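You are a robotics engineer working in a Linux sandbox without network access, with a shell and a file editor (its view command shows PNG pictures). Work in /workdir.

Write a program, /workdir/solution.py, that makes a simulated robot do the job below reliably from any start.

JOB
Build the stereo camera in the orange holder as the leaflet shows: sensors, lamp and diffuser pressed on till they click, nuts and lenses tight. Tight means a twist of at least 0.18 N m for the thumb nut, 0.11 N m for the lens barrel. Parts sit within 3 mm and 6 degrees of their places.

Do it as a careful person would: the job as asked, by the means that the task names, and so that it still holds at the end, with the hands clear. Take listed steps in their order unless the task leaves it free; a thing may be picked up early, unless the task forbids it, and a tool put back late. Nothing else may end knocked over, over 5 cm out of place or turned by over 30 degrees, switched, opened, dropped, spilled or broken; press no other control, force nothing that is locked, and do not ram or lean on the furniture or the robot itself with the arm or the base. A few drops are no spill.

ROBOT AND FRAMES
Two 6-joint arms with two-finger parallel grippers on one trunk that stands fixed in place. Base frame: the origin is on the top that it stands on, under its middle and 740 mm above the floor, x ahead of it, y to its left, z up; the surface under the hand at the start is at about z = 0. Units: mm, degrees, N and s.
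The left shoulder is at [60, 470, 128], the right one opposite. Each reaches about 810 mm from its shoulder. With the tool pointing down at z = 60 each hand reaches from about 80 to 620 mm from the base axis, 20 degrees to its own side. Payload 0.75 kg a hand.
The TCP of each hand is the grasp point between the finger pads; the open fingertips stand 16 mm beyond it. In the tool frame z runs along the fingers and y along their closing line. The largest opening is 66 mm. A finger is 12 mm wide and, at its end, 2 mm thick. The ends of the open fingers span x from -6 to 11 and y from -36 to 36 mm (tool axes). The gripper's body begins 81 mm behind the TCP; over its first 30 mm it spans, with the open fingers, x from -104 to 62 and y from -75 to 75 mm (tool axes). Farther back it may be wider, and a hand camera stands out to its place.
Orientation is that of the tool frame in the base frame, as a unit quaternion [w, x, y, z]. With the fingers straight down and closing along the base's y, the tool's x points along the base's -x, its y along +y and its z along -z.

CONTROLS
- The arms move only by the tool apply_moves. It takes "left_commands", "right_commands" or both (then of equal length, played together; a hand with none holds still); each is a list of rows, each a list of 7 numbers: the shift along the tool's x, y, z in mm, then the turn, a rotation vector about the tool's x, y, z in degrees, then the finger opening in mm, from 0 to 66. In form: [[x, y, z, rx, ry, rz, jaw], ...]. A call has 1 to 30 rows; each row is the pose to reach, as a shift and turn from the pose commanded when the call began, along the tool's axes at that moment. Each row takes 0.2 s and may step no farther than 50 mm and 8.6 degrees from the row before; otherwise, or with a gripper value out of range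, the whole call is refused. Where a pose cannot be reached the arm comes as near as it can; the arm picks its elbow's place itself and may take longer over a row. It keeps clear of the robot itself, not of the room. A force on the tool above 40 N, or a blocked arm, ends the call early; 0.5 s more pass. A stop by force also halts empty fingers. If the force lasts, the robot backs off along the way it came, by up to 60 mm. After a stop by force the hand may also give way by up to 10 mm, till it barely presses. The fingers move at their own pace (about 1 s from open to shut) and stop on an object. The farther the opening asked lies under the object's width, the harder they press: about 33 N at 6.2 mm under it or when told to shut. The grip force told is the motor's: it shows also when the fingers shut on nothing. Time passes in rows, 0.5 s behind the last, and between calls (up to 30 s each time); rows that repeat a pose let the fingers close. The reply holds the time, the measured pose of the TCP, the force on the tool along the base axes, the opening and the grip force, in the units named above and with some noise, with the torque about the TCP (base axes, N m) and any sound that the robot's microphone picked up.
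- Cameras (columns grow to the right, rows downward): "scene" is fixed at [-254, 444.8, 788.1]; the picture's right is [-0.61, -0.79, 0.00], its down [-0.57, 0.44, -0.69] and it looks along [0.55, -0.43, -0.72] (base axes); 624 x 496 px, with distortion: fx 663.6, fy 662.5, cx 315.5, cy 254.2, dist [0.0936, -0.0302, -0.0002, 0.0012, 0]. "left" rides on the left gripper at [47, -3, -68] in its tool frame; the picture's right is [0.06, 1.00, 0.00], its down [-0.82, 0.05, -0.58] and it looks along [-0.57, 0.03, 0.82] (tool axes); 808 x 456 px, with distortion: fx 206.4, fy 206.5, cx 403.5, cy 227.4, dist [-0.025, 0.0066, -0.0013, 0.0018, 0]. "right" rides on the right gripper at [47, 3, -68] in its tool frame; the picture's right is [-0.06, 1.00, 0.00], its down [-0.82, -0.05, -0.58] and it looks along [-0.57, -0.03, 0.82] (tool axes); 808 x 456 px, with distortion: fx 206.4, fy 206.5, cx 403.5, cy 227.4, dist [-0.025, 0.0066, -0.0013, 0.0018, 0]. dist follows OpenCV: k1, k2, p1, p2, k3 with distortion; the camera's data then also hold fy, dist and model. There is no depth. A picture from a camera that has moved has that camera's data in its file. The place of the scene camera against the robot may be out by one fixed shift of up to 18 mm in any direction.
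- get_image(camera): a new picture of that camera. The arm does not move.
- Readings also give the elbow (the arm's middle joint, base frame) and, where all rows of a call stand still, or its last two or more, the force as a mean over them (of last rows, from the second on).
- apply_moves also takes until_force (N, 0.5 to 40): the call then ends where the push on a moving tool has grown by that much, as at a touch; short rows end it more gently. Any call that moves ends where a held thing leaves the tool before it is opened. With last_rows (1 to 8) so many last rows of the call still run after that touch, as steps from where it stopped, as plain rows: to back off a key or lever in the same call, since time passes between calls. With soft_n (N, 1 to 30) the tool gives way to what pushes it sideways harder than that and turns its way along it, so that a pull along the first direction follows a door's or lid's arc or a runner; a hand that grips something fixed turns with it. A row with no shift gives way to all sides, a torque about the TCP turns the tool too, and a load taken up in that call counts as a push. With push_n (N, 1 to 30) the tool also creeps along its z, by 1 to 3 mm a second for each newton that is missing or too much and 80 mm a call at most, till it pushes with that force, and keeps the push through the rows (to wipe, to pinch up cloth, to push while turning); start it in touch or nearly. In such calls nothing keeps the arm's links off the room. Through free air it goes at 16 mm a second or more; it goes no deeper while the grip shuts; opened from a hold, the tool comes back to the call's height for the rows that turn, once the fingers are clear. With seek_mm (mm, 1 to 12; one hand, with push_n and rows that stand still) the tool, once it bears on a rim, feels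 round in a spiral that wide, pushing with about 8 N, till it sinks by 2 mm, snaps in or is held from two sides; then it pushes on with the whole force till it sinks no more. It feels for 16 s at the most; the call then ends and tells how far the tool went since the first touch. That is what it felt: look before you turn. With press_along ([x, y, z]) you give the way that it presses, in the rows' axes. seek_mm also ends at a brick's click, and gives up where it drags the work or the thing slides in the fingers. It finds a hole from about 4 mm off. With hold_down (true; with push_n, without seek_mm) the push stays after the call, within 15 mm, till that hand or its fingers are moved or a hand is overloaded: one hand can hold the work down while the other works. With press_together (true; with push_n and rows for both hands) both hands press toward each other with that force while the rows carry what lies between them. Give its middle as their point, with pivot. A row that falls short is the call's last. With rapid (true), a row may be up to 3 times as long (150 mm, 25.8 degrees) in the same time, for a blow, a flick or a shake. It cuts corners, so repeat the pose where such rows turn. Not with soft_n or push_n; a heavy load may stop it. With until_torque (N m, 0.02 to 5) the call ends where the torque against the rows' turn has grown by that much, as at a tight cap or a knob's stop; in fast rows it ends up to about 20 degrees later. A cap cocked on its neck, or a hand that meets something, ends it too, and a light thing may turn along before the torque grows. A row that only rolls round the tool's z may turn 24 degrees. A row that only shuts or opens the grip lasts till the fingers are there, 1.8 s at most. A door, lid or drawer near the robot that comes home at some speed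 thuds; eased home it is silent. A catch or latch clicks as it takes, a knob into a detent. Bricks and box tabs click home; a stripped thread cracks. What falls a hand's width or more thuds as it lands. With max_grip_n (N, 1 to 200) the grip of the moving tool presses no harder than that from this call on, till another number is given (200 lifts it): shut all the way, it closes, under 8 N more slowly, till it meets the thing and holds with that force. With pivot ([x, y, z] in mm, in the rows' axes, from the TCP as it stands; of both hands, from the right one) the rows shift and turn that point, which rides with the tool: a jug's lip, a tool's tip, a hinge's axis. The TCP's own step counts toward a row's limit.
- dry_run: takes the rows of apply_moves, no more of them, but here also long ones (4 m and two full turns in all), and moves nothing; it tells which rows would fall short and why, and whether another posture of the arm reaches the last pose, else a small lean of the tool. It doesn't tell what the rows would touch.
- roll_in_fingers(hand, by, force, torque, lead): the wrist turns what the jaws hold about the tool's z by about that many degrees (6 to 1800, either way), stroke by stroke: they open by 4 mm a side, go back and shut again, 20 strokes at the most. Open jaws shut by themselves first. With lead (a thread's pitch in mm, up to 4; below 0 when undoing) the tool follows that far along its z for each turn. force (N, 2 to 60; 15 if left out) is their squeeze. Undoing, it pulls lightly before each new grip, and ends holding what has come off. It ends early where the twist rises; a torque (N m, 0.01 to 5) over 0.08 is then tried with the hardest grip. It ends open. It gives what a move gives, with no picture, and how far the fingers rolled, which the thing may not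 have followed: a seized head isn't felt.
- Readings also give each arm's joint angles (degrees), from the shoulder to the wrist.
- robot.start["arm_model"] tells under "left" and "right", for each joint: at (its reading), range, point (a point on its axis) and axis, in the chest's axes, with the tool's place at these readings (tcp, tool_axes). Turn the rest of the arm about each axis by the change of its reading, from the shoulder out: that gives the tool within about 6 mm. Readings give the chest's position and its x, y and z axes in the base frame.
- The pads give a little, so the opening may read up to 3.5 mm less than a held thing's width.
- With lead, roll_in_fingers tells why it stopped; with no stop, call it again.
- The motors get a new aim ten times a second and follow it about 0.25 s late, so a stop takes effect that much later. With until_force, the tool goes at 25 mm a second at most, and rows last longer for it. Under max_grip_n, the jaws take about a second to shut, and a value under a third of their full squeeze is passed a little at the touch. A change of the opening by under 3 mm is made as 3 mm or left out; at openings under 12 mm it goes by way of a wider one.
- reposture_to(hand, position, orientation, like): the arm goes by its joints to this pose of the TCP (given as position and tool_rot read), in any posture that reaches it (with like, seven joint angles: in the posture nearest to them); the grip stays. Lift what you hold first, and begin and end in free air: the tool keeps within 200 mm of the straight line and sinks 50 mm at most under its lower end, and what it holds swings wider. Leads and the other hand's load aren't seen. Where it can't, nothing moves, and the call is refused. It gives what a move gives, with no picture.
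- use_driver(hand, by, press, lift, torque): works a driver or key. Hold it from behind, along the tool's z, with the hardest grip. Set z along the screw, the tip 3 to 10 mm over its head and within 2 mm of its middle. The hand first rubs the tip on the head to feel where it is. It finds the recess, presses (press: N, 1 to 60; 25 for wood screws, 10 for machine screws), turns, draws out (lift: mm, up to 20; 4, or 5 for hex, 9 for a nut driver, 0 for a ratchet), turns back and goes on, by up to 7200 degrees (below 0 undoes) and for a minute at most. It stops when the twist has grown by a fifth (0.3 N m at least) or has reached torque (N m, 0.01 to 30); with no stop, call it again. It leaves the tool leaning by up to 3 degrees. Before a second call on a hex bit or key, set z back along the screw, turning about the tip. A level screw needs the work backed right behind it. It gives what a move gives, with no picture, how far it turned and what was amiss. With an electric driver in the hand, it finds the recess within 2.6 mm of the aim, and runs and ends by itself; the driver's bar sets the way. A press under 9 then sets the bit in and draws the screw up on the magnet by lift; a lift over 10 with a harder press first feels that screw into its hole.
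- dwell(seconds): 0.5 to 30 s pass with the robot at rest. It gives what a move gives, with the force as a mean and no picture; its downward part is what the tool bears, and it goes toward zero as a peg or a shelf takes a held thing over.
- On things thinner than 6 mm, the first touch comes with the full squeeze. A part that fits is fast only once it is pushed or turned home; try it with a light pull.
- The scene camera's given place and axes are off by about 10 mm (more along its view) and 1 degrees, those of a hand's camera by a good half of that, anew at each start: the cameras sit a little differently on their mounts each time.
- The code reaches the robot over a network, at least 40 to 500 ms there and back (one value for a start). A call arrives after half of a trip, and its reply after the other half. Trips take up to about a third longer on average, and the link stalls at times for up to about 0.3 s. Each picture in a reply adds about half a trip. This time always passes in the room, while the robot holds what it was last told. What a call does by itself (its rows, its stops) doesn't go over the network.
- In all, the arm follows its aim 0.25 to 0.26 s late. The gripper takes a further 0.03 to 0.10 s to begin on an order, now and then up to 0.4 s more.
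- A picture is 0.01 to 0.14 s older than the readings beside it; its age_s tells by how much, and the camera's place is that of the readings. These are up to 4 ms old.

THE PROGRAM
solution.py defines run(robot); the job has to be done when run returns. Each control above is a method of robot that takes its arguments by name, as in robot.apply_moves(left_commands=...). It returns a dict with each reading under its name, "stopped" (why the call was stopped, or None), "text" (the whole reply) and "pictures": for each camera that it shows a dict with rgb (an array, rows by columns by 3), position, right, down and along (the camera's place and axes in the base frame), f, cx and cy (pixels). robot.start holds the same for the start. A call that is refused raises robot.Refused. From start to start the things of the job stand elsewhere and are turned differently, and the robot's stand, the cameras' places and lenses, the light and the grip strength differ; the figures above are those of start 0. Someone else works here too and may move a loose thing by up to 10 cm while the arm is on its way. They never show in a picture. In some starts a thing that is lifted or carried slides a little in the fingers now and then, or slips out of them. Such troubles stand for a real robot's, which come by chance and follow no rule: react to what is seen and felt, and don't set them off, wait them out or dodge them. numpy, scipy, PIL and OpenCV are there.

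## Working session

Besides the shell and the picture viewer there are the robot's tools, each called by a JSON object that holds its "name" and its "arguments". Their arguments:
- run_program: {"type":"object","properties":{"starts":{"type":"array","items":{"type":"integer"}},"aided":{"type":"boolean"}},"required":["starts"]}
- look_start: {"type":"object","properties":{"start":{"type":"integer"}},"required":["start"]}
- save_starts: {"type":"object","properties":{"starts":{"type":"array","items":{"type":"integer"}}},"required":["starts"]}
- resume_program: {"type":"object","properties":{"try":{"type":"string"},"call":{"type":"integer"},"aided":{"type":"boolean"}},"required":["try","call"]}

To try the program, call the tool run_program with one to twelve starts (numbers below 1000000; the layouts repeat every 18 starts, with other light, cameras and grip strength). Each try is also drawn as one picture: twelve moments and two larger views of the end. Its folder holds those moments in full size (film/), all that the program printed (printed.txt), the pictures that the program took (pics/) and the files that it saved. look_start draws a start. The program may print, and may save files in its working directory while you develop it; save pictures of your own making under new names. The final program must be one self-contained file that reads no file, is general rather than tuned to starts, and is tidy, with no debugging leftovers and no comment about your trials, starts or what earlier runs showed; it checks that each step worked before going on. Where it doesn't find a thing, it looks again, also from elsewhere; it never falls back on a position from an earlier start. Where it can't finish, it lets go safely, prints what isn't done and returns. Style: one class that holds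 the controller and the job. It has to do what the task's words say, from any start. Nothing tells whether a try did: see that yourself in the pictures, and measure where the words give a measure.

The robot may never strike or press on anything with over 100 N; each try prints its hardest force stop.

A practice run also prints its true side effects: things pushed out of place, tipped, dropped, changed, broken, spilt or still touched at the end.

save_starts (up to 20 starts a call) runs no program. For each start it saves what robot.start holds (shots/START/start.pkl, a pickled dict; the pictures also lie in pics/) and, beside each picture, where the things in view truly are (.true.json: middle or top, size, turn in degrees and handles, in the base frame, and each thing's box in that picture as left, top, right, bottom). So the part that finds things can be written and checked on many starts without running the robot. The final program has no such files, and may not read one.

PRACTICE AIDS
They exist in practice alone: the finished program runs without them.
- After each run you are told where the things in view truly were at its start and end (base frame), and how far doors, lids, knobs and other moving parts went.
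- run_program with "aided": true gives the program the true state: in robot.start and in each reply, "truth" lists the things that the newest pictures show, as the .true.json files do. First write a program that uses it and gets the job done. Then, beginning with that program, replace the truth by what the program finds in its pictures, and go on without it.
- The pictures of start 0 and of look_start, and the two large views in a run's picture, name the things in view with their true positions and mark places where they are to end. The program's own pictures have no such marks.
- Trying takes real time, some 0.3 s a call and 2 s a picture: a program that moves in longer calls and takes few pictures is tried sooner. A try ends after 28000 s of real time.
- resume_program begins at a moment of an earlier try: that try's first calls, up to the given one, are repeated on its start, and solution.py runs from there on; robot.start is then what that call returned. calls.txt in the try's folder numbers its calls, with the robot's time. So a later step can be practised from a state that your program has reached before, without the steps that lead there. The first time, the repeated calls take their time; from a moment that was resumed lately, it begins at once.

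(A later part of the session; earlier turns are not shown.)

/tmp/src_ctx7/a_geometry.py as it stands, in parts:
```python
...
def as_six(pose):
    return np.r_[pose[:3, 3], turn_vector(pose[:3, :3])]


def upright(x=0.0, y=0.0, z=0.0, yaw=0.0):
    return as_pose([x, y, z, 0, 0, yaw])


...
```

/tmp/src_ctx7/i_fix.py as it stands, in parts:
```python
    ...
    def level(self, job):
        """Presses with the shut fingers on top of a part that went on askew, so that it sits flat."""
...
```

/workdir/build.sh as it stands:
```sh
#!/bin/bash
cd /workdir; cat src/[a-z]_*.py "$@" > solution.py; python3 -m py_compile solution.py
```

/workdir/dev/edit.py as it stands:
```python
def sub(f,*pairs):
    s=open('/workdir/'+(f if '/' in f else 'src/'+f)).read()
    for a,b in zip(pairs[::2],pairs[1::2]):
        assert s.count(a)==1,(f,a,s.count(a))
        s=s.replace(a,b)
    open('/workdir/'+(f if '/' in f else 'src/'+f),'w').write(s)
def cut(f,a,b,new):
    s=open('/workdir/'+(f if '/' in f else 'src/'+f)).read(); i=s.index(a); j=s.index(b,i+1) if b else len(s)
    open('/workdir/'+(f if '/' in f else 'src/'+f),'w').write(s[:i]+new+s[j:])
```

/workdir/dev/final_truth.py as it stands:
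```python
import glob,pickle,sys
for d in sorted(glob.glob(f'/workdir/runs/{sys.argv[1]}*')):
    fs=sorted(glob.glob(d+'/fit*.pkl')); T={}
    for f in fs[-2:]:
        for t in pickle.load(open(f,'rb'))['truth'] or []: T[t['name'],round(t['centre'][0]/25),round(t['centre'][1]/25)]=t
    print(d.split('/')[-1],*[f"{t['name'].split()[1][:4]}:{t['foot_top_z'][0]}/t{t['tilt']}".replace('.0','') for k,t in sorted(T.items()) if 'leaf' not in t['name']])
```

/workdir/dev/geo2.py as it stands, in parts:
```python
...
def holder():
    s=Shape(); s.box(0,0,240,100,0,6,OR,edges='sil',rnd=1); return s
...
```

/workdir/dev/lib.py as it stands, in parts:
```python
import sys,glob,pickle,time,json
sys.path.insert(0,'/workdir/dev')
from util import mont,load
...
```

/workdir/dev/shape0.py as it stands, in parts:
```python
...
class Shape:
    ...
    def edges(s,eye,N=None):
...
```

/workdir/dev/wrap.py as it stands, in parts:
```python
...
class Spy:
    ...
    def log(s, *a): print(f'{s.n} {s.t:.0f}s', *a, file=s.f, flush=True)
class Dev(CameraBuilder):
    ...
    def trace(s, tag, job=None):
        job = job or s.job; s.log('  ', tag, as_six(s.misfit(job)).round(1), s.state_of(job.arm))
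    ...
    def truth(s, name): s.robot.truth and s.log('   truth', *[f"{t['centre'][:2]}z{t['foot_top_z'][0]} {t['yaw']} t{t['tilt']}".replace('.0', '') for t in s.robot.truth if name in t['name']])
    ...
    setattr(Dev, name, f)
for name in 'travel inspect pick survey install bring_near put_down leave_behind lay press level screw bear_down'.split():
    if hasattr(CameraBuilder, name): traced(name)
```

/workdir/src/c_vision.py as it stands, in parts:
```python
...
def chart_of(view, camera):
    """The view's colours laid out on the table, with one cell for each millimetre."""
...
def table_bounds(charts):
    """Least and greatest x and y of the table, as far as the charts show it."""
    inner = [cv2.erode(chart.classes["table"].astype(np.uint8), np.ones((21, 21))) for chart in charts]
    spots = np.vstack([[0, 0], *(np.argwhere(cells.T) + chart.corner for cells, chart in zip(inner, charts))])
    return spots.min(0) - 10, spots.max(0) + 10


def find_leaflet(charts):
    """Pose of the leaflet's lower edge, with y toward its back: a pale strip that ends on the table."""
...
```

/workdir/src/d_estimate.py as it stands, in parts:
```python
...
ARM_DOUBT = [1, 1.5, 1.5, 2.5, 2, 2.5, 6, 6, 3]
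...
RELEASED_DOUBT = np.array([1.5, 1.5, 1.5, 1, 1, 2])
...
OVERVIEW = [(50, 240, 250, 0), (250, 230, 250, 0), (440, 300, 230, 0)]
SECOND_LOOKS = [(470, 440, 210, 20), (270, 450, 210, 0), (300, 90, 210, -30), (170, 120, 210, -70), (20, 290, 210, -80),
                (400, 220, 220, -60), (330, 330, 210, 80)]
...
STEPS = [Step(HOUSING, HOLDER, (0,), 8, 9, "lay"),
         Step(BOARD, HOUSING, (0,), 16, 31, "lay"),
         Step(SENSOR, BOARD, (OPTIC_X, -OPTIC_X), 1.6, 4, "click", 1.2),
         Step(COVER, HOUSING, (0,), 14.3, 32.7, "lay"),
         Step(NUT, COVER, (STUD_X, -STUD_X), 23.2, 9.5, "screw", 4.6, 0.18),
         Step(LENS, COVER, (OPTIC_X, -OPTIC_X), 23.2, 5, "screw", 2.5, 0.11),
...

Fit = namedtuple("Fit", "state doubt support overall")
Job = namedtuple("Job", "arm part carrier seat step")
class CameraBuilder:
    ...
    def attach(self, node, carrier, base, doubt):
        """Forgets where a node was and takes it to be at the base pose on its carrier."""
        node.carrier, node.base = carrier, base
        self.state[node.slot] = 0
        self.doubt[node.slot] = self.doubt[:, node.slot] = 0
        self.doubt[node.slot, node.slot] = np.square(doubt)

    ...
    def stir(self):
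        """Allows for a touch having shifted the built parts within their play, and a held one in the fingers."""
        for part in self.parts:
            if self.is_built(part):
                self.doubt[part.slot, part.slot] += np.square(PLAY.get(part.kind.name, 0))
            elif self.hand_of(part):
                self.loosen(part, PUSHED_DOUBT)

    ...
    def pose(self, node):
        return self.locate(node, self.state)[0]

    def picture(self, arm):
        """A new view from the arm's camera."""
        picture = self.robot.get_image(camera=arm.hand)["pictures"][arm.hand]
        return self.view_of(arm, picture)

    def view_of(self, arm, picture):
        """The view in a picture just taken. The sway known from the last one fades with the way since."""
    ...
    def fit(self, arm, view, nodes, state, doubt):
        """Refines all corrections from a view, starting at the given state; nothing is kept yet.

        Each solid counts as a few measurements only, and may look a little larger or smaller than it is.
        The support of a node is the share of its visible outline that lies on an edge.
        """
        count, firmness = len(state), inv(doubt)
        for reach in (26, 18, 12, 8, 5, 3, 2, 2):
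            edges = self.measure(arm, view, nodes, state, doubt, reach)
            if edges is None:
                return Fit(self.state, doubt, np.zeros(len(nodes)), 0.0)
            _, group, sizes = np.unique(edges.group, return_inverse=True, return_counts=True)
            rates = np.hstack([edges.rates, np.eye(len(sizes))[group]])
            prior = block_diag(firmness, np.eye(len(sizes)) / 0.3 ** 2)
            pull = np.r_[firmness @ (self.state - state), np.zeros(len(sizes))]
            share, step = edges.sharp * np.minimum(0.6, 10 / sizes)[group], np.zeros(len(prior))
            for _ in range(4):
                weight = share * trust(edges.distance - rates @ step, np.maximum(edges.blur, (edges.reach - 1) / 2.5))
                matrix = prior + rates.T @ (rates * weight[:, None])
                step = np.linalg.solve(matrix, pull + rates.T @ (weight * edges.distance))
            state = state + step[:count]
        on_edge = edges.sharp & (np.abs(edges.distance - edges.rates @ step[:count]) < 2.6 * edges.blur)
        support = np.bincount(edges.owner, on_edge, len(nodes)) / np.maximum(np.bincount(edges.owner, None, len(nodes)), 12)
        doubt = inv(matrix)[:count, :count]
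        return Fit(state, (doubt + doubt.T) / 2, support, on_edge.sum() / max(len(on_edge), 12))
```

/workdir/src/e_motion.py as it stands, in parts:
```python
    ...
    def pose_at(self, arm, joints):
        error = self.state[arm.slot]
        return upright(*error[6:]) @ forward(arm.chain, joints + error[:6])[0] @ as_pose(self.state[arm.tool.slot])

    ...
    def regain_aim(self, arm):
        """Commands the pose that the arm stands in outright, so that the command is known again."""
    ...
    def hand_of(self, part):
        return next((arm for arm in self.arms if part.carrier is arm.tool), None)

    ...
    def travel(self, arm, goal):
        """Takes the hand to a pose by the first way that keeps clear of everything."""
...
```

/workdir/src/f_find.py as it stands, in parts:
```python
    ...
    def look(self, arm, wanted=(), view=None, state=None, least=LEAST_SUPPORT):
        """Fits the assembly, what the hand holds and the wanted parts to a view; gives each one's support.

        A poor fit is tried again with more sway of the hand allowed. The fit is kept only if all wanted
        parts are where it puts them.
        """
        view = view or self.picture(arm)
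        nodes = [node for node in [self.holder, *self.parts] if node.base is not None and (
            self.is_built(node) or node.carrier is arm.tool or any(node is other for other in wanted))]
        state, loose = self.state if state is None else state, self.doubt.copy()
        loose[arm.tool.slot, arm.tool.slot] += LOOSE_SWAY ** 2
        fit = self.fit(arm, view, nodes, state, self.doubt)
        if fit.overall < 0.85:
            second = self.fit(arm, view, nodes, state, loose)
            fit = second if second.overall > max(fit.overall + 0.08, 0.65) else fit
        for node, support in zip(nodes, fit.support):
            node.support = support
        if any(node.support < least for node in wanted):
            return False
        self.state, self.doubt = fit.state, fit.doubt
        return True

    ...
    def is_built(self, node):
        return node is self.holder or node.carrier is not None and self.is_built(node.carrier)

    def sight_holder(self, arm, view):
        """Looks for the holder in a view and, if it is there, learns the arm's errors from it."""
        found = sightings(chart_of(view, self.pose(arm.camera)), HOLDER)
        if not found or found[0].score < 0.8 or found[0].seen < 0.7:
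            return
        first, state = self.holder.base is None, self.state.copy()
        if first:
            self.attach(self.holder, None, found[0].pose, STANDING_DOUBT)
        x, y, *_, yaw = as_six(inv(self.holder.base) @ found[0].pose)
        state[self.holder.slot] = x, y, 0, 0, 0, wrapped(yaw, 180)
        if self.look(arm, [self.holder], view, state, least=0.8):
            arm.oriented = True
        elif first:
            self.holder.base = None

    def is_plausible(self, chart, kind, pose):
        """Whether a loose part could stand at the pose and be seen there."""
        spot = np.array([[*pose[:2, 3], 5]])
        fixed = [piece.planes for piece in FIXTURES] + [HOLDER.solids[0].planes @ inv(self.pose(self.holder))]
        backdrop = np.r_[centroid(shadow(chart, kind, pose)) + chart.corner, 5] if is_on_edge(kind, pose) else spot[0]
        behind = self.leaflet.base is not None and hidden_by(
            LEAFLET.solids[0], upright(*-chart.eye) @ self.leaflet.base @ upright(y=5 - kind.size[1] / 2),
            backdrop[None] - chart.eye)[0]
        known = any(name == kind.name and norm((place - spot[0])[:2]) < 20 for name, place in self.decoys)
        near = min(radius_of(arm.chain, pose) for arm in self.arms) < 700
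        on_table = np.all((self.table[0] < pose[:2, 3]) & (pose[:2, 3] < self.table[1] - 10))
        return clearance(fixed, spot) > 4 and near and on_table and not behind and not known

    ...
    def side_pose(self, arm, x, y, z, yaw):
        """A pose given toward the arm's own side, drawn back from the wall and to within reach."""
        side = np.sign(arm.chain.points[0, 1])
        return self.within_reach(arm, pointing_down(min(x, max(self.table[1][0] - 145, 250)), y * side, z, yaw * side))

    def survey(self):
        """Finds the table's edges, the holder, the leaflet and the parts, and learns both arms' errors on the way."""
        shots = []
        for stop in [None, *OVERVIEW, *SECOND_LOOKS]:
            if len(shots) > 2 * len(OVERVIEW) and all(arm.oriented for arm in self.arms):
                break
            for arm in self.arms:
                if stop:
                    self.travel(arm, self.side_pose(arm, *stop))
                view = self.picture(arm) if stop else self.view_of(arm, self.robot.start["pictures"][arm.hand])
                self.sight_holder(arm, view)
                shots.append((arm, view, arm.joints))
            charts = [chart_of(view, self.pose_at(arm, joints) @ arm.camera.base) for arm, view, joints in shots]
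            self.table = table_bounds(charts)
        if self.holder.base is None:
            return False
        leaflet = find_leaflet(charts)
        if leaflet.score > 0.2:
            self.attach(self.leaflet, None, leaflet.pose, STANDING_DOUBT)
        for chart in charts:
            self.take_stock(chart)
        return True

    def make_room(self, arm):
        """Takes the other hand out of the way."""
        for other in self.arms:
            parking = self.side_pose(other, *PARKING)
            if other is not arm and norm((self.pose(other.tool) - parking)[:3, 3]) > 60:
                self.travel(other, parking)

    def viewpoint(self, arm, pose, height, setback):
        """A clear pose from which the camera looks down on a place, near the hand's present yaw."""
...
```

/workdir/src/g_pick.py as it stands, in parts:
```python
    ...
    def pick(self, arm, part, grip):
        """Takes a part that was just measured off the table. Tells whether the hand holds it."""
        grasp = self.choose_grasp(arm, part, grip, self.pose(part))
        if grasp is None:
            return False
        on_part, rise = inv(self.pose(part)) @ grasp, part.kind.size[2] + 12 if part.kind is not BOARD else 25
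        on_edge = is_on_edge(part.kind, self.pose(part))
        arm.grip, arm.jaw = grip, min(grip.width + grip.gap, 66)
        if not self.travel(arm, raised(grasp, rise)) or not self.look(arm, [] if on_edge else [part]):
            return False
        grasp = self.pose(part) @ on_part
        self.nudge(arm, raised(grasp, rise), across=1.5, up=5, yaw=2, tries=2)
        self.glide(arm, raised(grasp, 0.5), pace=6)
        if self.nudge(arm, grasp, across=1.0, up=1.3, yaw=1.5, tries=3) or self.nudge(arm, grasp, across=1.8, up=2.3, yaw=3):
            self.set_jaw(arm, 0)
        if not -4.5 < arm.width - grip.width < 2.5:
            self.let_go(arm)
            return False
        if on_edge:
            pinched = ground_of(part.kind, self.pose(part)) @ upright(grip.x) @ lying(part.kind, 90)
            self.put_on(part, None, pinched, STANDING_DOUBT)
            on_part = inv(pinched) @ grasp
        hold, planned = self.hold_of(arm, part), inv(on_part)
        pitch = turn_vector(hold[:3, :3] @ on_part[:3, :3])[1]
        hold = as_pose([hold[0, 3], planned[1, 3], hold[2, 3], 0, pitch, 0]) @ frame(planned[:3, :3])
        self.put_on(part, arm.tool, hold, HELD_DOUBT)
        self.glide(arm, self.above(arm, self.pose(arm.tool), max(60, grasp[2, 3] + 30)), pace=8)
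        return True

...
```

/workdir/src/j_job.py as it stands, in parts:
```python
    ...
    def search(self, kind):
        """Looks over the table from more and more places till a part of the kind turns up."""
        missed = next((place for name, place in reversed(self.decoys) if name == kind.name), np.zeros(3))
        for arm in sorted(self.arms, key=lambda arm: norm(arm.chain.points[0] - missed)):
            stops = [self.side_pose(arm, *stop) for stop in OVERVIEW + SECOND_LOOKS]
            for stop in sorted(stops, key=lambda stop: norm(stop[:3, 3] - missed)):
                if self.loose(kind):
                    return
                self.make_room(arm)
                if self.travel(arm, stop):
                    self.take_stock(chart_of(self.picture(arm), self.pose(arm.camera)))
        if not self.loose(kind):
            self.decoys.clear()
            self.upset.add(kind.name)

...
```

```bash
cd /workdir; cat > /tmp/e1.py <<'E'
import sys; sys.path.insert(0,'/workdir/dev')
from edit import *
sub('d_estimate.py','Fit = namedtuple("Fit", "state doubt support overall")','Fit = namedtuple("Fit", "state doubt support points overall")',
'return Fit(self.state, doubt, np.zeros(len(nodes)), 0.0)','return Fit(self.state, doubt, np.zeros(len(nodes)), np.zeros(len(nodes)), 0.0)',
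'''        support = np.bincount(edges.owner, on_edge, len(nodes)) / np.maximum(np.bincount(edges.owner, None, len(nodes)), 12)
        doubt = inv(matrix)[:count, :count]
        return Fit(state, (doubt + doubt.T) / 2, support, on_edge.sum() / max(len(on_edge), 12))
''','''        points, doubt = np.bincount(edges.owner, None, len(nodes)), inv(matrix)[:count, :count]
        support = np.bincount(edges.owner, on_edge, len(nodes)) / np.maximum(points, 12)
        return Fit(state, (doubt + doubt.T) / 2, support, points, on_edge.sum() / max(len(on_edge), 12))
''')
sub('f_find.py','''        A poor fit is tried again with more sway of the hand allowed. The fit is kept only if all wanted
        parts are where it puts them.
''','''        A poor fit is tried again with more sway of the hand allowed. An arm that still sees the assembly
        elsewhere has lost its bearings. The fit is kept only if all wanted parts are where it puts them.
''','''            node.support = support
        if any(''','''            node.support = support
        built = fit.points * [self.is_built(node) for node in nodes]
        if built.sum() > 60 and built @ fit.support < 0.4 * built.sum():
            arm.oriented = False
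        if any(''',
'if not found or found[0].score < 0.8 or found[0].seen < 0.7:','if not found or found[0].seen < 0.5:',
'''    def is_plausible(''','''    def orient(self, arm):
        """Learns the errors of an arm that doesn't know its bearings anew, from close views of the holder."""
        if arm.oriented:
            return
        self.make_room(arm)
        known = self.state.copy(), self.doubt.copy()
        self.attach(arm, None, None, ARM_DOUBT)
        for height, setback in ((230, 15), (180, 50)):
            goal = self.viewpoint(arm, self.pose(self.holder), height, setback)
            if goal is not None and self.travel(arm, goal):
                self.sight_holder(arm, self.picture(arm))
        if not arm.oriented:
            self.state, self.doubt = known

    def is_plausible(''')
cut('f_find.py','        shots = []\n','        leaflet = find_leaflet','''        def charts():
            return [chart_of(view, self.pose_at(arm, joints) @ arm.camera.base) for arm, view, joints in shots]

        shots = []
        for stop in [None, *OVERVIEW, *SECOND_LOOKS]:
            if len(shots) > 2 * len(OVERVIEW) and self.holder.base is not None:
                break
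            for arm in self.arms:
                if stop:
                    self.travel(arm, self.side_pose(arm, *stop))
                view = self.picture(arm) if stop else self.view_of(arm, self.robot.start["pictures"][arm.hand])
                self.sight_holder(arm, view)
                shots.append((arm, view, arm.joints))
            self.table = table_bounds(charts())
        if self.holder.base is None:
            return False
        for arm in self.arms:
            self.orient(arm)
''')
sub('f_find.py','leaflet = find_leaflet(charts)','self.table, leaflet = table_bounds(charts()), find_leaflet(charts())','for chart in charts:\n            self.take_stock','for chart in charts():\n            self.take_stock')
sub('j_job.py','''        self.make_room(arm)
        arm.jaw = 66
        grip =''','''        self.make_room(arm)
        arm.jaw = 66
        self.orient(arm)
        grip =''')
sub('g_pick.py','not self.look(arm, [] if on_edge else [part]):','not self.look(arm, [] if on_edge else [part], least=0.48):')
E
python3 /tmp/e1.py; sed -i "s/'travel inspect pick survey/'travel orient inspect pick survey/" dev/wrap.py
cat > dev/exp28.py <<'E'
def run(robot):
    import traceback
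    c = Dev(robot)
    try:
        c.survey(); c.log('TABLE', c.table, 'holder', as_six(c.pose(c.holder)).round(1), [c.state[a.slot].round(1) for a in c.arms])
        T = {t['name']: t for t in robot.start['truth']}
        c.log('FOUND', [(p.kind.name, None if p.base is None else c.pose(p)[:2, 3].round().tolist()) for p in c.parts + [c.leaflet]])
        for arm in c.arms:
            arm.oriented = False; c.orient(arm); c.log('AGAIN', arm.oriented, c.state[arm.slot].round(1))
        c.log('END')
    except Exception: c.log('CRASH', traceback.format_exc()[-1500:]); print('DEV CRASH')
E
./build.sh dev/wrap.py dev/exp28.py; sed -n '/def survey/,/def make_room/p' src/f_find.py
```

```text
    def survey(self):
        """Finds the table's edges, the holder, the leaflet and the parts, and learns both arms' errors on the way."""
        def charts():
            return [chart_of(view, self.pose_at(arm, joints) @ arm.camera.base) for arm, view, joints in shots]

        shots = []
        for stop in [None, *OVERVIEW, *SECOND_LOOKS]:
            if len(shots) > 2 * len(OVERVIEW) and self.holder.base is not None:
                break
            for arm in self.arms:
                if stop:
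                    self.travel(arm, self.side_pose(arm, *stop))
                view = self.picture(arm) if stop else self.view_of(arm, self.robot.start["pictures"][arm.hand])
                self.sight_holder(arm, view)
                shots.append((arm, view, arm.joints))
            self.table = table_bounds(charts())
        if self.holder.base is None:
            return False
        for arm in self.arms:
            self.orient(arm)
        self.table, leaflet = table_bounds(charts()), find_leaflet(charts())
        if leaflet.score > 0.2:
            self.attach(self.leaflet, None, leaflet.pose, STANDING_DOUBT)
        for chart in charts():
            self.take_stock(chart)
        return True

    def make_room(self, arm):
```

```bash
cd /workdir; cat > /tmp/e1.py <<'E'
import sys; sys.path.insert(0,'/workdir/dev')
from edit import *
sub('f_find.py','''        def charts():
''','''        def charted():
''','self.table = table_bounds(charts())\n','self.table = table_bounds(charted())\n',
'        self.table, leaflet = table_bounds(charts()), find_leaflet(charts())','        charts = charted()\n        self.table, leaflet = table_bounds(charts), find_leaflet(charts)','for chart in charts():','for chart in charts:')
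E
python3 /tmp/e1.py; ./build.sh dev/wrap.py dev/exp28.py
```

```text
(no output)
```

{"name": "run_program", "arguments": {"starts": [79,86,87,88], "aided": true}}

```text
start 79: the program ran to its end; ended at 69 s after 29 calls; force stops 0; side effects: none; picture: runs/043_start79/film.png
truly, at the start (base frame, mm): camera housing middle [199.0, 208.0, 24.0], turned -115.0 degrees; camera board middle [358.0, 399.0, 8.0], turned -126.0 degrees; camera cover middle [235.0, -4.0, 15.0], turned 133.0 degrees; image sensor middle [578.0, 352.0, 7.0], turned -36.0 degrees; thumb nut middle [399.0, -46.0, 6.0], turned -96.0 degrees; lens barrel middle [153.0, -223.0, 14.0], turned 83.0 degrees; image sensor middle [512.0, 444.0, 7.0], turned -15.0 degrees; thumb nut middle [321.0, 159.0, 6.0], turned 94.0 degrees; lens barrel middle [450.0, 98.0, 14.0], turned -44.0 degrees; fill lamp middle [436.0, -102.0, 11.0], turned -59.0 degrees; lamp diffuser middle [465.0, -321.0, 8.0], turned -148.0 degrees; camera leaflet middle [628.0, 68.0, 133.0], turned -92.0 degrees
truly, at the end (base frame, mm): camera housing middle [199.0, 208.0, 24.0], turned -115.0 degrees; camera board middle [358.0, 399.0, 8.0], turned -126.0 degrees; camera cover middle [235.0, -4.0, 15.0], turned 133.0 degrees; image sensor middle [578.0, 352.0, 7.0], turned -36.0 degrees; thumb nut middle [399.0, -46.0, 6.0], turned -96.0 degrees; lens barrel middle [153.0, -223.0, 14.0], turned 83.0 degrees; image sensor middle [512.0, 444.0, 7.0], turned -15.0 degrees; thumb nut middle [321.0, 159.0, 6.0], turned 94.0 degrees; lens barrel middle [450.0, 98.0, 14.0], turned -44.0 degrees; fill lamp middle [436.0, -102.0, 11.0], turned -59.0 degrees; lamp diffuser middle [465.0, -321.0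, 8.0], turned -148.0 degrees; camera leaflet middle [628.0, 68.0, 133.0], turned -92.0 degrees

start 86: the program ran to its end; ended at 60 s after 24 calls; force stops 0; side effects: none; picture: runs/043_start86/film.png
truly, at the start (base frame, mm): camera housing middle [45.0, 179.0, 24.0], turned -89.0 degrees; camera board middle [235.0, 359.0, 8.0], turned 16.0 degrees; camera cover middle [330.0, -23.0, 15.0], turned 97.0 degrees; image sensor middle [312.0, 108.0, 7.0], turned 134.0 degrees; thumb nut middle [268.0, -199.0, 6.0], turned -21.0 degrees; lens barrel middle [231.0, -475.0, 14.0], turned -95.0 degrees; image sensor middle [230.0, 189.0, 7.0], turned -45.0 degrees; thumb nut middle [178.0, -34.0, 6.0], turned -30.0 degrees; lens barrel middle [137.0, -355.0, 14.0], turned -50.0 degrees; fill lamp middle [131.0, -190.0, 11.0], turned -59.0 degrees; lamp diffuser middle [343.0, -228.0, 8.0], turned -33.0 degrees; camera leaflet middle [489.0, -20.0, 133.0], turned -90.0 degrees
truly, at the end (base frame, mm): camera housing middle [45.0, 179.0, 24.0], turned -89.0 degrees; camera board middle [235.0, 359.0, 8.0], turned 16.0 degrees; camera cover middle [330.0, -23.0, 15.0], turned 97.0 degrees; image sensor middle [312.0, 108.0, 7.0], turned 134.0 degrees; thumb nut middle [268.0, -199.0, 6.0], turned -21.0 degrees; lens barrel middle [231.0, -475.0, 14.0], turned -95.0 degrees; image sensor middle [230.0, 189.0, 7.0], turned -45.0 degrees; thumb nut middle [178.0, -34.0, 6.0], turned -30.0 degrees; lens barrel middle [137.0, -355.0, 14.0], turned -50.0 degrees; fill lamp middle [131.0, -190.0, 11.0], turned -59.0 degrees; lamp diffuser middle [343.0, -228.0, 8.0], turned -33.0 degrees; camera leaflet middle [489.0, -20.0, 133.0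], turned -90.0 degrees

start 87: the program ran to its end; ended at 62 s after 25 calls; force stops 0; side effects: none; picture: runs/043_start87/film.png
truly, at the start (base frame, mm): camera housing middle [-4.0, 281.0, 24.0], turned 67.0 degrees; camera board middle [208.0, 363.0, 8.0], turned 64.0 degrees; camera cover middle [485.0, -253.0, 15.0], turned -56.0 degrees; image sensor middle [347.0, 115.0, 7.0], turned -93.0 degrees; thumb nut middle [137.0, 71.0, 6.0], turned -170.0 degrees; lens barrel middle [126.0, -280.0, 14.0], turned 124.0 degrees; image sensor middle [474.0, 427.0, 7.0], turned 67.0 degrees; thumb nut middle [198.0, 74.0, 6.0], turned -119.0 degrees; lens barrel middle [374.0, -246.0, 14.0], turned 154.0 degrees; fill lamp middle [166.0, -9.0, 11.0], turned -106.0 degrees; lamp diffuser middle [329.0, -378.0, 8.0], turned -101.0 degrees; camera leaflet middle [502.0, 132.0, 133.0], turned -99.0 degrees
truly, at the end (base frame, mm): camera housing middle [-4.0, 281.0, 24.0], turned 67.0 degrees; camera board middle [208.0, 363.0, 8.0], turned 64.0 degrees; camera cover middle [485.0, -253.0, 15.0], turned -56.0 degrees; image sensor middle [347.0, 115.0, 7.0], turned -93.0 degrees; thumb nut middle [137.0, 71.0, 6.0], turned -170.0 degrees; lens barrel middle [126.0, -280.0, 14.0], turned 124.0 degrees; image sensor middle [474.0, 427.0, 7.0], turned 67.0 degrees; thumb nut middle [198.0, 74.0, 6.0], turned -119.0 degrees; lens barrel middle [374.0, -246.0, 14.0], turned 154.0 degrees; fill lamp middle [166.0, -9.0, 11.0], turned -106.0 degrees; lamp diffuser middle [329.0, -378.0, 8.0], turned -101.0 degrees; camera leaflet middle [502.0, 132.0, 133.0], turned -99.0 degrees

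start 88: the program ran to its end; ended at 57 s after 24 calls; force stops 0; side effects: none; picture: runs/043_start88/film.png
truly, at the start (base frame, mm): camera housing middle [200.0, 381.0, 24.0], turned 90.0 degrees; camera board middle [210.0, 78.0, 8.0], turned -14.0 degrees; camera cover middle [393.0, -333.0, 15.0], turned 58.0 degrees; image sensor middle [521.0, 381.0, 7.0], turned -133.0 degrees; thumb nut middle [454.0, 100.0, 6.0], turned -19.0 degrees; lens barrel middle [188.0, -44.0, 14.0], turned 133.0 degrees; image sensor middle [459.0, 367.0, 7.0], turned 5.0 degrees; thumb nut middle [248.0, -303.0, 6.0], turned 93.0 degrees; lens barrel middle [468.0, -19.0, 14.0], turned 162.0 degrees; fill lamp middle [309.0, -79.0, 11.0], turned 69.0 degrees; lamp diffuser middle [473.0, -144.0, 8.0], turned 145.0 degrees; camera leaflet middle [640.0, 34.0, 133.0], turned -91.0 degrees
truly, at the end (base frame, mm): camera housing middle [200.0, 381.0, 24.0], turned 90.0 degrees; camera board middle [210.0, 78.0, 8.0], turned -14.0 degrees; camera cover middle [393.0, -333.0, 15.0], turned 58.0 degrees; image sensor middle [521.0, 381.0, 7.0], turned -133.0 degrees; thumb nut middle [454.0, 100.0, 6.0], turned -19.0 degrees; lens barrel middle [188.0, -44.0, 14.0], turned 133.0 degrees; image sensor middle [459.0, 367.0, 7.0], turned 5.0 degrees; thumb nut middle [248.0, -303.0, 6.0], turned 93.0 degrees; lens barrel middle [468.0, -19.0, 14.0], turned 162.0 degrees; fill lamp middle [309.0, -79.0, 11.0], turned 69.0 degrees; camera leaflet middle [640.0, 34.0, 133.0], turned -91.0 degrees
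```

```bash
cd /workdir; for s in 79 86 87 88; do echo == $s; grep  "fit\|orient\|TABLE\|FOUND\|AGAIN\|CRASH" runs/043_start$s/log.txt | sed 's/array//g; s/\.0\b//g' | cut -c1-330; done | head -70
```

```text
== 79
0 0s   fit l 1.00 d [-0.8  5.4 -0.2  1.8  0.3  0.2] hold:1.00
3 6s   fit l 0.86 d [-1.2  3.2 -0.4  0.4  0.5 -1.4] hold:0.86
8 18s   fit l 1.00 d [ 0.4 -0.2  0.1  0.  -0.   0.1] hold:1.00
12 28s   fit l 1.00 d [ 0.5 -0.2  0.2  0.   0.1  0.1] hold:1.00
14 32s orient l -> None F[-2.  1. -2.] w66.1 g0.1
17 42s   fit r 1.00 d [-6.8  8.5  2.7  2.8  1.3 -0.2] hold:1.00
19 44s orient r -> None F[3. 5. 1.] w66.1 g0.1
19 44s TABLE (([ -65.2 , -514.77]), ([737.88, 698.53])) holder [389.3 133.6  -0.   -0.    0.   90.7] [([-0.5, -0.1,  0.2, -0.5,  1.9, -1.3,  1.5, -0.2,  0.8]), ([ 0.1, -0.1, -0.4,  2.6, -1.4,  1.2, -1.2, -0.3, -0.4])]
19 44s FOUND [('housing', [199, 208]), ('board', [353, 401]), ('sensor', [576, 359]), ('sensor', [509, 451]), ('cover', [236, -2]), ('nut', [399, -40]), ('nut', [321, 162]), ('lens', [449, 103]), ('lens', [156, -222]), ('lamp', [436, -97]), ('diffuser', [468, -316]), ('leaflet', [528, 76])]
22 55s   fit l 1.00 d [-0.6  8.9  0.1  1.6  0.7 -0.8] hold:1.00
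24 58s   fit l 1.00 d [-0.   0.8 -0.3  0.1  0.2 -0. ] hold:1.00
24 58s orient l -> None F[ 0.  1. -1.] w66.1 g0.1
24 58s AGAIN True [-0.3 -0.6  0.7 -0.4  1.8 -1.2  2.4  0.2 -1.1]
27 66s   fit r 0.99 d [-6.7  8.8  2.2  2.8  1.3 -0.1] hold:0.99
29 69s orient r -> None F[ -4. -10.  -6.] w66.1 g0
29 69s AGAIN True [ 0.1 -0.1 -0.4  2.6 -1.5  1.1 -1.2 -0.3 -0.4]
== 86
0 0s   fit l 0.97 d [-2.2 -4.9  6.1 -2.5  0.5 -0.4] hold:0.97
0 0s   fit r 1.00 d [ 5.8 -3.3 -1.1 -1.2 -1.1 -0.9] hold:1.00
8 18s   fit l 0.99 d [-0.  -0.9 -3.5 -0.9  1.1 -0.1] hold:0.99
10 22s   fit r 1.00 d [-1.6  1.5 -0.5  0.2 -0.5  0.1] hold:1.00
14 32s orient l -> None F[ 3. -3.  2.] w65.9 g0
14 32s orient r -> None F[-2.  1. -1.] w65.9 g0
14 32s TABLE (([ -94.72, -669.14]), ([593.83, 618.77])) holder [242.9 -25.2  -0.    0.   -0.   89.4] [([-0.5, -0.2,  0.3,  3.7, -1.8, -0.5,  2.3,  3. ,  1. ]), ([ 0.3, -0.1,  0.1, -1.9, -0.3,  1.3, -1.7, -2.6,  0.1])]
14 32s FOUND [('housing', [48, 175]), ('board', [242, 355]), ('sensor', [316, 103]), ('sensor', [236, 185]), ('cover', [333, -29]), ('nut', [270, -204]), ('nut', [181, -37]), ('lens', [229, -479]), ('lens', [137, -359]), ('lamp', [133, -195]), ('diffuser', [343, -234]), ('leaflet', [396, -28])]
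17 45s   fit l 1.00 d [-3.8 -6.1  2.1 -2.2  2.6 -1.1] hold:1.00
19 47s   fit l 1.00 d [ 0.2  0.7 -0.2 -0.1  0.2  0.1] hold:1.00
19 47s orient l -> None F[ 0.  2. -1.] w65.9 g0.1
19 47s AGAIN True [-0.4 -0.2 -0.   3.6 -1.1 -0.4  2.8  0.  -0.4]
22 57s   fit r 1.00 d [ 3.3 -2.5 -0.2 -0.2 -1.7 -1.2] hold:1.00
24 59s   fit r 1.00 d [-0.1 -0.2 -0.3  0.1 -0.1  0.1] hold:1.00
24 59s orient r -> None F[1. 6. 3.] w65.9 g0
24 59s AGAIN True [ 0.1 -0.2  0.4 -1.8 -0.6  0.9 -2.3 -1.2 -0.6]
== 87
0 0s   fit l 1.00 d [ 2.2  1.8  0.6  0.5 -0.8  0.2] hold:1.00
3 6s   fit l 0.95 d [ 0.6 -3.2  1.9 -0.3 -0.2 -2.3] hold:0.95
9 21s   fit l 1.00 d [-0.7  0.7 -0.2 -0.   0.2 -0.1] hold:1.00
11 26s   fit r 0.99 d [ 6.7 -1.7  1.1 -1.9 -3.1  4.1] hold:0.99
15 35s orient l -> None F[ 0. -0. -0.] w66 g0
15 35s orient r -> None F[-4. -2. -4.] w66 g0
15 35s TABLE (([ -68.71, -570.99]), ([637.57, 699.7 ])) holder [293.5  77.4  -0.    0.   -0.   90.2] [([ 0.4,  0.3, -0.4, -1.1, -0.1, -2.5,  0.9, -1.6,  1. ]), ([ 0.8,  0. , -0.2, -3.6, -0.4, -3.5, -1. ,  1.6,  0. ])]
15 35s FOUND [('housing', [-4, 279]), ('board', [211, 361]), ('sensor', [479, 427]), ('sensor', [351, 114]), ('cover', [489, -257]), ('nut', [144, 70]), ('nut', [202, 72]), ('lens', [376, -250]), ('lens', [132, -282]), ('lamp', [170, -12]), ('diffuser', [334, -383]), ('leaflet', [408, 144])]
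18 47s   fit l 1.00 d [ 3.1 -2.   0.8  0.4 -1.1 -2.6] hold:1.00
20 50s   fit l 1.00 d [ 0.2  0.6 -0.2 -0.1  0.1 -0. ] hold:1.00
20 50s orient l -> None F[-1.  2. -3.] w66 g0
20 50s AGAIN True [ 0.2 -0.1 -0.  -1.  -0.1 -2.6  1.5 -2.1 -0.5]
23 59s   fit r 1.00 d [ 1.4  1.8 -0.6 -0.9 -2.9  2.9] hold:1.00
25 62s   fit r 1.00 d [ 1.   0.  -1.   0.2 -0.2  0.2] hold:1.00
25 62s orient r -> None F[1. 3. 0.] w66 g0.2
25 62s AGAIN True [ 0.8  0.4 -0.4 -3.5 -0.5 -3.8 -2.6  0.3  0.2]
== 88
0 0s   fit l 1.00 d [15.8  8.9  1.   3.2 -5.1 -0.3] hold:1.00
0 0s   fit r 1.00 d [ 2.8 -2.4  0.7 -0.3  2.5 -4.2] hold:1.00
10 22s   fit r 0.98 d [-1.5 -1.3 -1.2  0.   0.2 -0.2] hold:0.98
12 28s   fit l 0.84 d [-0.5 -0.8 -0.7 -0.  -0.1  0.2] hold:0.84
14 31s   fit r 1.00 d [-0.4  0.7  0.4  0.3  0.3 -0.2] hold:1.00
14 31s orient l -> None F[ 2. -1.  1.] w66 g0
14 31s orient r -> None F[-2. -1. -2.] w66 g0
14 31s TABLE (([ -60.22, -609.91]), ([732.91, 671.77])) holder [390.3  33.   -0.    0.    0.   89.9] [([ 1.7, -0.1,  0.1, -5.6, -2. , -0.7, -5.8, -1.4, -0.5]), ([-0.8, -0. ,  0.1,  2.3,  1.9,  3.9,  5.4,  0.9,  0.9])]
14 31s FOUND [('housing', [200, 387]), ('board', [209, 82]), ('sensor', [460, 370]), ('sensor', [522, 384]), ('cover', [392, -330]), ('nut', [455, 102]), ('nut', [248, -300]), ('lens', [468, -17]), ('lens', [189, -40]), ('lamp', [309, -76]), ('diffuser', [473, -141]), ('leaflet', [540, 36])]
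17 43s   fit l 1.00 d [ 1.8 -5.  -0.8  1.5 -5.3 -0.3] hold:1.00
19 46s   fit l 1.00 d [-0.9  0.6 -0.3  0.1  0.   0.2] hold:1.00
19 46s orient l -> None F[-2.  3. -3.] w66 g0
19 46s AGAIN True [ 1.8 -0.1  0.3 -5.6 -2.  -0.4 -3.9 -0.4 -1.1]
22 54s   fit r 1.00 d [ 0.3 -4.5  0.9 -0.7  1.9 -3.7] hold:1.00
24 57s   fit r 1.00 d [ 0.5 -0.4  0.2  0.   0.3 -0. ] hold:1.00
24 57s orient r -> None F[ -4. -10.  -6.] w66 g0.1
24 57s AGAIN True [-0.8 -0.1  0.2  1.6  1.5  3.5  2.8  0.9  1.1]
```

```bash
cd /workdir; sed -n '/MARK task 9/,$p' runs/038_start75/log.txt | grep -v "travel\|inspect" | cut -c1-165 | tail -62; python3 dev/final_truth.py 038 | cut -c1-220
```

```text
432 874s MARK task 9 lamp
436 883s   fit r 0.99 d [-0.1 -0.1 -0.2 -0.2  0.   0. ] hold:1.00 lamp:0.98
438 886s   fit r 1.00 d [ 0.  -0.1 -0.1 -0.  -0.   0. ] lamp:1.00
443 896s pick r lamp [ -3.7   0.   19.7   0.1  -0.  180. ] grip17.5/1 -> True F[ 2.  1. -1.] w16.3 g32.7
444 896s   fit r 0.94 d [-0. -0.  0. -0. -0. -0.] lamp:0.94
446 902s   fit r 0.93 d [0.2 0.4 0.  0.1 0.  0. ] hold:1.00 cove:0.97 nut:0.40 lens:0.98 lens:0.73 lamp:1.00
446 902s MARK high lamp
448 905s   fit r 0.90 d [-0.2  0.  -0.1  0.   0.1 -0. ] hold:0.76 cove:1.00 lens:1.00 lens:0.75 lamp:1.00
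451 910s    hover [-0.3 -0.3 11.  -0.1  0.1  0.1] F[-3. -4. -3.] w16.3 g33.4
452 917s    wiggled [-0.3 -0.5  3.  -0.1  0.3  0.1] F[-1. -1.  8.] w16.3 g33.0
453 917s   fit r 0.94 d [ 0. -0.  0.  0. -0. -0.] hold:1.00 cove:0.93 lens:1.00 lens:0.75 lamp:1.00
453 917s    lowered True [ 0.5  0.   3.1 -0.1  0.1  0.1] F[-1. -1.  8.] w16.3 g33.0
453 917s    truth [391, -19]z47 -149 t1 [361, -287]z0 33 t0
454 918s    * apply_moves  {'heard': 'snap'}
455 919s bear_down r 5 -> 17.3 F[-2. -2. -0.] w16.3 g32.5
456 919s   fit r 0.92 d [-0.1 -0.   0.1 -0.   0.  -0. ] hold:1.00 cove:0.89 lens:0.98 lens:0.78 lamp:1.00
456 919s press  2 -> True 
456 919s    release [ 0.5  0.   0.6 -0.3  0.   0. ] F[-2. -2. -0.] w16.3 g32.5
459 924s   fit r 0.88 d [ 0.1  0.   0.1  0.1 -0.   0. ] hold:1.00 cove:0.98 nut:0.58 nut:0.72 lens:0.95 lens:0.69 lamp:1.00
459 924s   seated True lamp 1.0 [ 0.4  0.   1.  -0.2 -0.4 -0. ]
459 924s   seated True lamp 1.0 [ 0.4  0.   1.  -0.2 -0.4 -0. ]
459 924s   seated True lamp 1.0 [ 0.4  0.   1.  -0.2 -0.4 -0. ]
459 924s    truth [391, -19]z45 -149 t0 [361, -287]z0 33 t0
459 924s install r lamp [  0.3  -0.2  23.2   0.   -0.  -30. ] cover [-2.5  0.5 13.8  0.1  0.  -0.1] [ 0.  0. 23.] gap [-394.    15.8  -75.8   89.7 -155.8   -0. ] -> 
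459 924s MARK task 10 diffuser
461 929s   fit r 0.94 d [-0.1 -0.2 -0.2 -0.1  0.  -0. ] hold:1.00 hous:0.96 cove:0.90 nut:0.84 lens:1.00 diff:1.00
463 932s   fit r 1.00 d [ 0.  -0.1 -0.2 -0.1  0.  -0. ] hold:1.00 diff:1.00
467 940s pick r diffuser [ 2.6  0.7 19.8 -0.   0.  15. ] grip18/1 -> True F[ 1.  2. -1.] w16.7 g33.3
468 940s   fit r 0.99 d [-0. -0. -0. -0.  0. -0.] hold:1.00 hous:0.58 cove:0.50 diff:1.00
470 946s   fit r 0.90 d [-0.1  0.   0.1  0.1  0.  -0. ] hold:1.00 cove:0.98 nut:0.78 lens:0.93 lens:0.74 lamp:0.94 diff:0.84
470 946s MARK high diffuser
472 949s   fit r 0.89 d [-0.1  0.   0.   0.   0.   0. ] hold:1.00 cove:0.98 nut:0.73 lens:0.98 lens:0.78 lamp:1.00 diff:0.79
475 954s    hover [ 0.1 -0.5  9.9 -0.   0.  -0.1] F[ 1.  0. -0.] w16.7 g33.0
476 961s    wiggled [-1.4  0.2  3.3  0.  -0.1 -0. ] F[10. 13.  2.] w16.7 g33.0
477 961s   fit r 0.90 d [ 0.1 -0.   0.   0.  -0.  -0. ] hold:1.00 cove:1.00 nut:0.86 lens:0.98 lens:0.75 lamp:1.00 diff:0.63
477 961s   fit r 0.91 d [ 0.1 -0.   0.   0.  -0.  -0. ] hold:1.00 cove:1.00 nut:0.86 lens:0.98 lens:0.75 lamp:0.95 diff:0.76
477 961s   SLID True [-0.1 -0.2 -0.9 -0.1 -5.5  0. ] w 16.7
479 964s   fit r 0.89 d [ 0.1 -0.   0.1  0.   0.  -0. ] hold:1.00 cove:1.00 nut:0.75 lens:0.96 lens:0.73 lamp:1.00 diff:0.88
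482 969s    hover [-0.3 -0.   5.8  0.   0.5 -0. ] F[ 0.  0. -1.] w16.7 g32.7
483 976s    wiggled [-0.6 -0.4  7.9 -0.1 -0.6  0.1] F[-6. -8. -3.] w16.7 g33.1
484 976s   fit r 0.89 d [ 0.  -0.  -0.1 -0.   0.  -0. ] hold:1.00 cove:0.95 nut:0.76 lens:0.98 lens:0.80 lamp:1.00 diff:0.76
486 978s   fit r 0.89 d [-0.  -0.  -0.4 -0.1  0.  -0. ] hold:1.00 cove:1.00 nut:0.78 lens:0.96 lens:0.76 lamp:1.00 diff:0.71
486 978s    hover [-0.1 -0.5  8.4 -0.2 -0.6 -0. ] F[ 9. 12.  3.] w16.7 g32.9
487 984s    * apply_moves  {'heard': 'snap'}
487 984s    wiggled [ 2.1 -0.4  2.5 -0.1 -0.4 -0. ] F[-6. -7.  3.] w16.7 g32.8
488 984s   fit r 0.89 d [ 0.  -0.   0.4  0.1 -0.   0. ] hold:0.98 cove:0.98 nut:0.82 lens:0.95 lens:0.75 lamp:1.00 diff:0.76
488 984s    lowered True [ 1.4  0.   2.7 -0.2 -0.2 -0. ] F[-6. -7.  3.] w16.7 g32.8
488 984s    truth [391, -17]z60 50 t7
489 984s   fit r 0.89 d [ 0.  -0.   0.2  0.  -0.   0. ] hold:1.00 cove:0.98 nut:0.80 lens:0.95 lens:0.77 lamp:1.00 diff:0.71
489 984s press  3 -> True 
489 984s    release [ 1.3 -0.   3.  -0.3  0.1 -0.1] F[-6. -7.  3.] w16.7 g32.8
492 989s   fit r 0.57 d [ 0.  -0.  -0.2  0.   0.  -0. ] hold:0.83 cove:0.41 nut:0.34 lens:0.68 lens:0.37 lamp:1.00 diff:0.82
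492 989s   LOOSEfit r 0.86 d [ 0.  -0.7 -2.4 -0.1  0.1 -0.1] hold:1.00 cove:0.98 nut:0.76 lens:0.96 lens:0.68 lamp:1.00 diff:0.82
492 989s   seated True diffuser 0.82 [ 1.1  0.1  2.8 -0.2  0.3 -0.1]
492 989s   seated True diffuser 0.82 [ 1.1  0.1  2.8 -0.2  0.3 -0.1]
492 989s   seated True diffuser 0.82 [ 1.1  0.1  2.8 -0.2  0.3 -0.1]
492 989s    truth [391, -17]z61 50 t5
492 989s install r diffuser [ -1.   -0.1  16.    0.   -0.  179.9] lamp [  0.1  -0.1  23.3  -0.   -0.  -30. ] [ 0.  0. 16.] gap [-393.2   13.6  -60.2 -106.6  139.1   
496 1000s END
038_start72 boar:24/t0 cove:22/t0 hous:8/t0 lamp:45/t0 sens:26/t0 sens:26/t0 diff:61/t0 barr:45/t0 barr:45/t0 nut:45/t0 nut:45/t0
038_start73 boar:24/t0 cove:22/t0 hous:8/t0 lamp:45/t2 sens:26/t0 sens:26/t0 diff:61/t2 barr:45/t0 barr:45/t0 nut:45/t0 nut:45/t0
038_start74 boar:24/t0 cove:22/t0 hous:8/t0 lamp:45/t1 sens:26/t0 sens:26/t0 diff:61/t1 barr:45/t0 barr:45/t0 nut:45/t0 nut:45/t0
038_start75 boar:24/t0 cove:22/t0 hous:8/t0 lamp:44/t5 sens:26/t0 sens:26/t0 diff:61/t5 barr:45/t0 barr:45/t0 nut:45/t0 nut:45/t0
038_start76 boar:24/t0 cove:22/t0 hous:8/t0 lamp:45/t1 sens:26/t0 sens:26/t0 diff:61/t1 barr:45/t0 barr:45/t0 nut:45/t0 nut:45/t0
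038_start77 boar:0/t0 cove:0/t0 hous:-20/t127 lamp:0/t0 sens:0/t0 sens:0/t0 diff:0/t0 barr:0/t0 barr:0/t0 nut:0/t0 nut:0/t0
038_start78 boar:24/t0 cove:22/t0 hous:8/t0 lamp:45/t1 sens:26/t0 sens:26/t0 diff:61/t1 barr:45/t0 barr:45/t0 nut:45/t0 nut:45/t0
038_start79 boar:24/t0 cove:22/t0 hous:8/t0 lamp:45/t0 sens:26/t0 sens:26/t0 diff:61/t0 barr:45/t0 barr:45/t0 nut:45/t0 nut:45/t0
038_start80 boar:24/t0 cove:22/t0 hous:8/t0 lamp:45/t0 sens:26/t0 sens:26/t0 diff:61/t0 barr:45/t0 barr:45/t0 nut:45/t0 nut:45/t0
038_start82 boar:24/t0 cove:22/t0 hous:8/t0 lamp:45/t0 sens:26/t0 sens:26/t0 diff:61/t0 barr:45/t0 barr:45/t0 nut:45/t0 nut:45/t0
038_start83 boar:24/t0 cove:22/t0 hous:8/t0 lamp:45/t1 sens:26/t0 sens:26/t0 diff:61/t1 barr:45/t0 barr:45/t0 nut:45/t0 nut:45/t0
038_start84 boar:24/t0 cove:22/t0 hous:8/t0 lamp:45/t0 sens:26/t0 sens:26/t0 diff:61/t0 barr:45/t0 barr:45/t0 nut:45/t0 nut:45/t0
```

```bash
cd /workdir; for s in 73 74 76; do grep -E "MARK high diff|install . diffuser" runs/038_start$s/log.txt | cut -c1-60; done; cat > dev/exp29.py <<'E'
def run(robot):
    import traceback
    start = os.getcwd().split('start')[-1]
    mark = [l.split()[0] for l in open(f'/workdir/runs/038_start{start}/log.txt') if 'MARK high diff' in l][-1]
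    c = Dev(robot, f'038_start{start}/{mark}.pkl')
    try:
        part, lamp = c.parts[-1], c.parts[-2]; arm = c.hand_of(part); arm.jaw = 31; c.regain_aim(arm)
        job = c.job = Job(arm, part, lamp, upright(z=16), STEPS[-1]); c.attach(part, lamp, job.seat, RELEASED_DOUBT)
        def report(): c.stir(); c.look(arm); c.trace('now'); c.truth('lamp')
        report()
        for k in range(3):
            c.level(job); report()
        c.log('END')
    except Exception: c.log('CRASH', traceback.format_exc()[-1500:]); print('DEV CRASH')
E
./build.sh dev/wrap.py dev/exp29.py; grep -n "^49[0-3] " runs/038_start75/calls.txt | cut -c1-100
```

```text
498 964s MARK high diffuser
508 981s install l diffuser [ 0.1  0.1 16.   0.  -0.  75.1] 
465 840s MARK high diffuser
476 858s install r diffuser [  -0.3    0.    16.    -0.     
507 975s MARK high diffuser
517 992s install l diffuser [ -0.5  -0.1  16.    0.   -0.  -
490:490 986.9 s apply_moves
491:491 988.7 s apply_moves
492:492 988.9 s get_image
493:493 990.4 s apply_moves
```

{"name": "resume_program", "arguments": {"try": "038_start75", "call": 492, "aided": true}}

```text
start 75: the program ran to its end; ended at 1044 s after 31 calls; force stops 0; side effects: none; picture: runs/044_start75/film.png
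truly, at the start (base frame, mm): camera housing middle [200.0, 130.0, 24.0], turned 120.0 degrees; camera board middle [407.0, 347.0, 8.0], turned 76.0 degrees; camera cover middle [568.0, -343.0, 15.0], turned 161.0 degrees; image sensor middle [309.0, -12.0, 7.0], turned -111.0 degrees; thumb nut middle [195.0, -48.0, 6.0], turned 89.0 degrees; lens barrel middle [390.0, -172.0, 14.0], turned 3.0 degrees; image sensor middle [557.0, 274.0, 7.0], turned -71.0 degrees; thumb nut middle [332.0, -137.0, 6.0], turned -129.0 degrees; lens barrel middle [155.0, -314.0, 14.0], turned -89.0 degrees; fill lamp middle [315.0, -404.0, 11.0], turned 146.0 degrees; lamp diffuser middle [361.0, -287.0, 8.0], turned 33.0 degrees; camera leaflet middle [639.0, -20.0, 133.0], turned -90.0 degrees
truly, at the end (base frame, mm): camera housing middle [390.0, -21.0, 32.0], turned -90.0 degrees; camera board middle [390.0, -21.0, 32.0], turned 90.0 degrees; camera cover middle [390.0, -20.0, 36.0], turned -90.0 degrees; image sensor middle [390.0, 15.0, 33.0], turned -90.0 degrees; thumb nut middle [390.0, 61.0, 51.0], turned 77.0 degrees; lens barrel middle [390.0, -56.0, 59.0], turned 12.0 degrees; image sensor middle [390.0, -57.0, 33.0], turned 180.0 degrees; thumb nut middle [390.0, -103.0, 51.0], turned -143.0 degrees; lens barrel middle [390.0, 16.0, 59.0], turned -58.0 degrees; fill lamp middle [390.0, -20.0, 56.0], turned -148.0 degrees; lamp diffuser middle [389.0, -20.0, 70.0], turned 51.0 degrees; camera leaflet middle [639.0, -20.0, 133.0], turned -90.0 degrees
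```

```bash
cd /workdir; grep -v "fit" runs/044_start75/log.txt | cut -c1-150
```

```text
472 990s    now [-1.3 -0.3  1.8 -0.  -0.4 -0. ] F[4. 4. 1.] w30.6 g0.0
472 990s    truth [391, -18]z44 -148 t5 [391, -17]z61 50 t5
481 1008s level  -> None 
482 1008s    now [-1.  -0.3  1.4  0.  -0.2  0. ] F[-1. -2. -0.] w30.6 g0.1
482 1008s    truth [390, -20]z45 -148 t3 [391, -19]z62 50 t3
487 1018s bear_down r 9 -> 7.0 F[5. 7. 1.] w0.0 g25.6
490 1025s level  -> None 
491 1025s    now [-0.3 -0.9  1.1  0.1 -0.1 -0. ] F[ -8. -10.  -6.] w30.9 g0.2
491 1025s    truth [390, -20]z46 -148 t2 [390, -20]z62 51 t2
497 1038s bear_down r 9 -> 2.4 F[6. 9. 2.] w0.0 g25.6
500 1044s level  -> None 
501 1044s    now [ 0.8 -1.6  0.5  0.1  0.1  0. ] F[-8. -9. -6.] w30.9 g0.0
501 1044s    truth [390, -20]z45 -148 t4 [389, -20]z61 51 t4
501 1044s END
```

{"name": "resume_program", "arguments": {"try": "038_start73", "call": 508, "aided": true}}

```text
start 73: the program ran to its end; ended at 1031 s after 29 calls; force stops 0; side effects: none; picture: runs/045_start73/film.png
truly, at the start (base frame, mm): camera housing middle [47.0, 264.0, 24.0], turned -12.0 degrees; camera board middle [339.0, 405.0, 8.0], turned -62.0 degrees; camera cover middle [477.0, -189.0, 15.0], turned 112.0 degrees; image sensor middle [510.0, 521.0, 7.0], turned 117.0 degrees; thumb nut middle [275.0, 280.0, 6.0], turned 168.0 degrees; lens barrel middle [259.0, -265.0, 14.0], turned -164.0 degrees; image sensor middle [277.0, 192.0, 7.0], turned -141.0 degrees; thumb nut middle [247.0, 87.0, 6.0], turned -35.0 degrees; lens barrel middle [155.0, 132.0, 14.0], turned -11.0 degrees; fill lamp middle [237.0, -108.0, 11.0], turned -178.0 degrees; lamp diffuser middle [229.0, -26.0, 8.0], turned 26.0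 degrees; camera leaflet middle [534.0, 234.0, 133.0], turned -94.0 degrees
truly, at the end (base frame, mm): camera housing middle [340.0, 130.0, 32.0], turned -90.0 degrees; camera cover middle [340.0, 130.0, 36.0], turned -90.0 degrees; thumb nut middle [340.0, 212.0, 51.0], turned 147.0 degrees; lens barrel middle [340.0, 94.0, 59.0], turned 139.0 degrees; thumb nut middle [340.0, 48.0, 51.0], turned -46.0 degrees; lens barrel middle [340.0, 166.0, 59.0], turned -38.0 degrees; fill lamp middle [340.0, 130.0, 55.0], turned 132.0 degrees; lamp diffuser middle [340.0, 130.0, 69.0], turned 38.0 degrees; camera leaflet middle [534.0, 234.0, 133.0], turned -94.0 degrees
```

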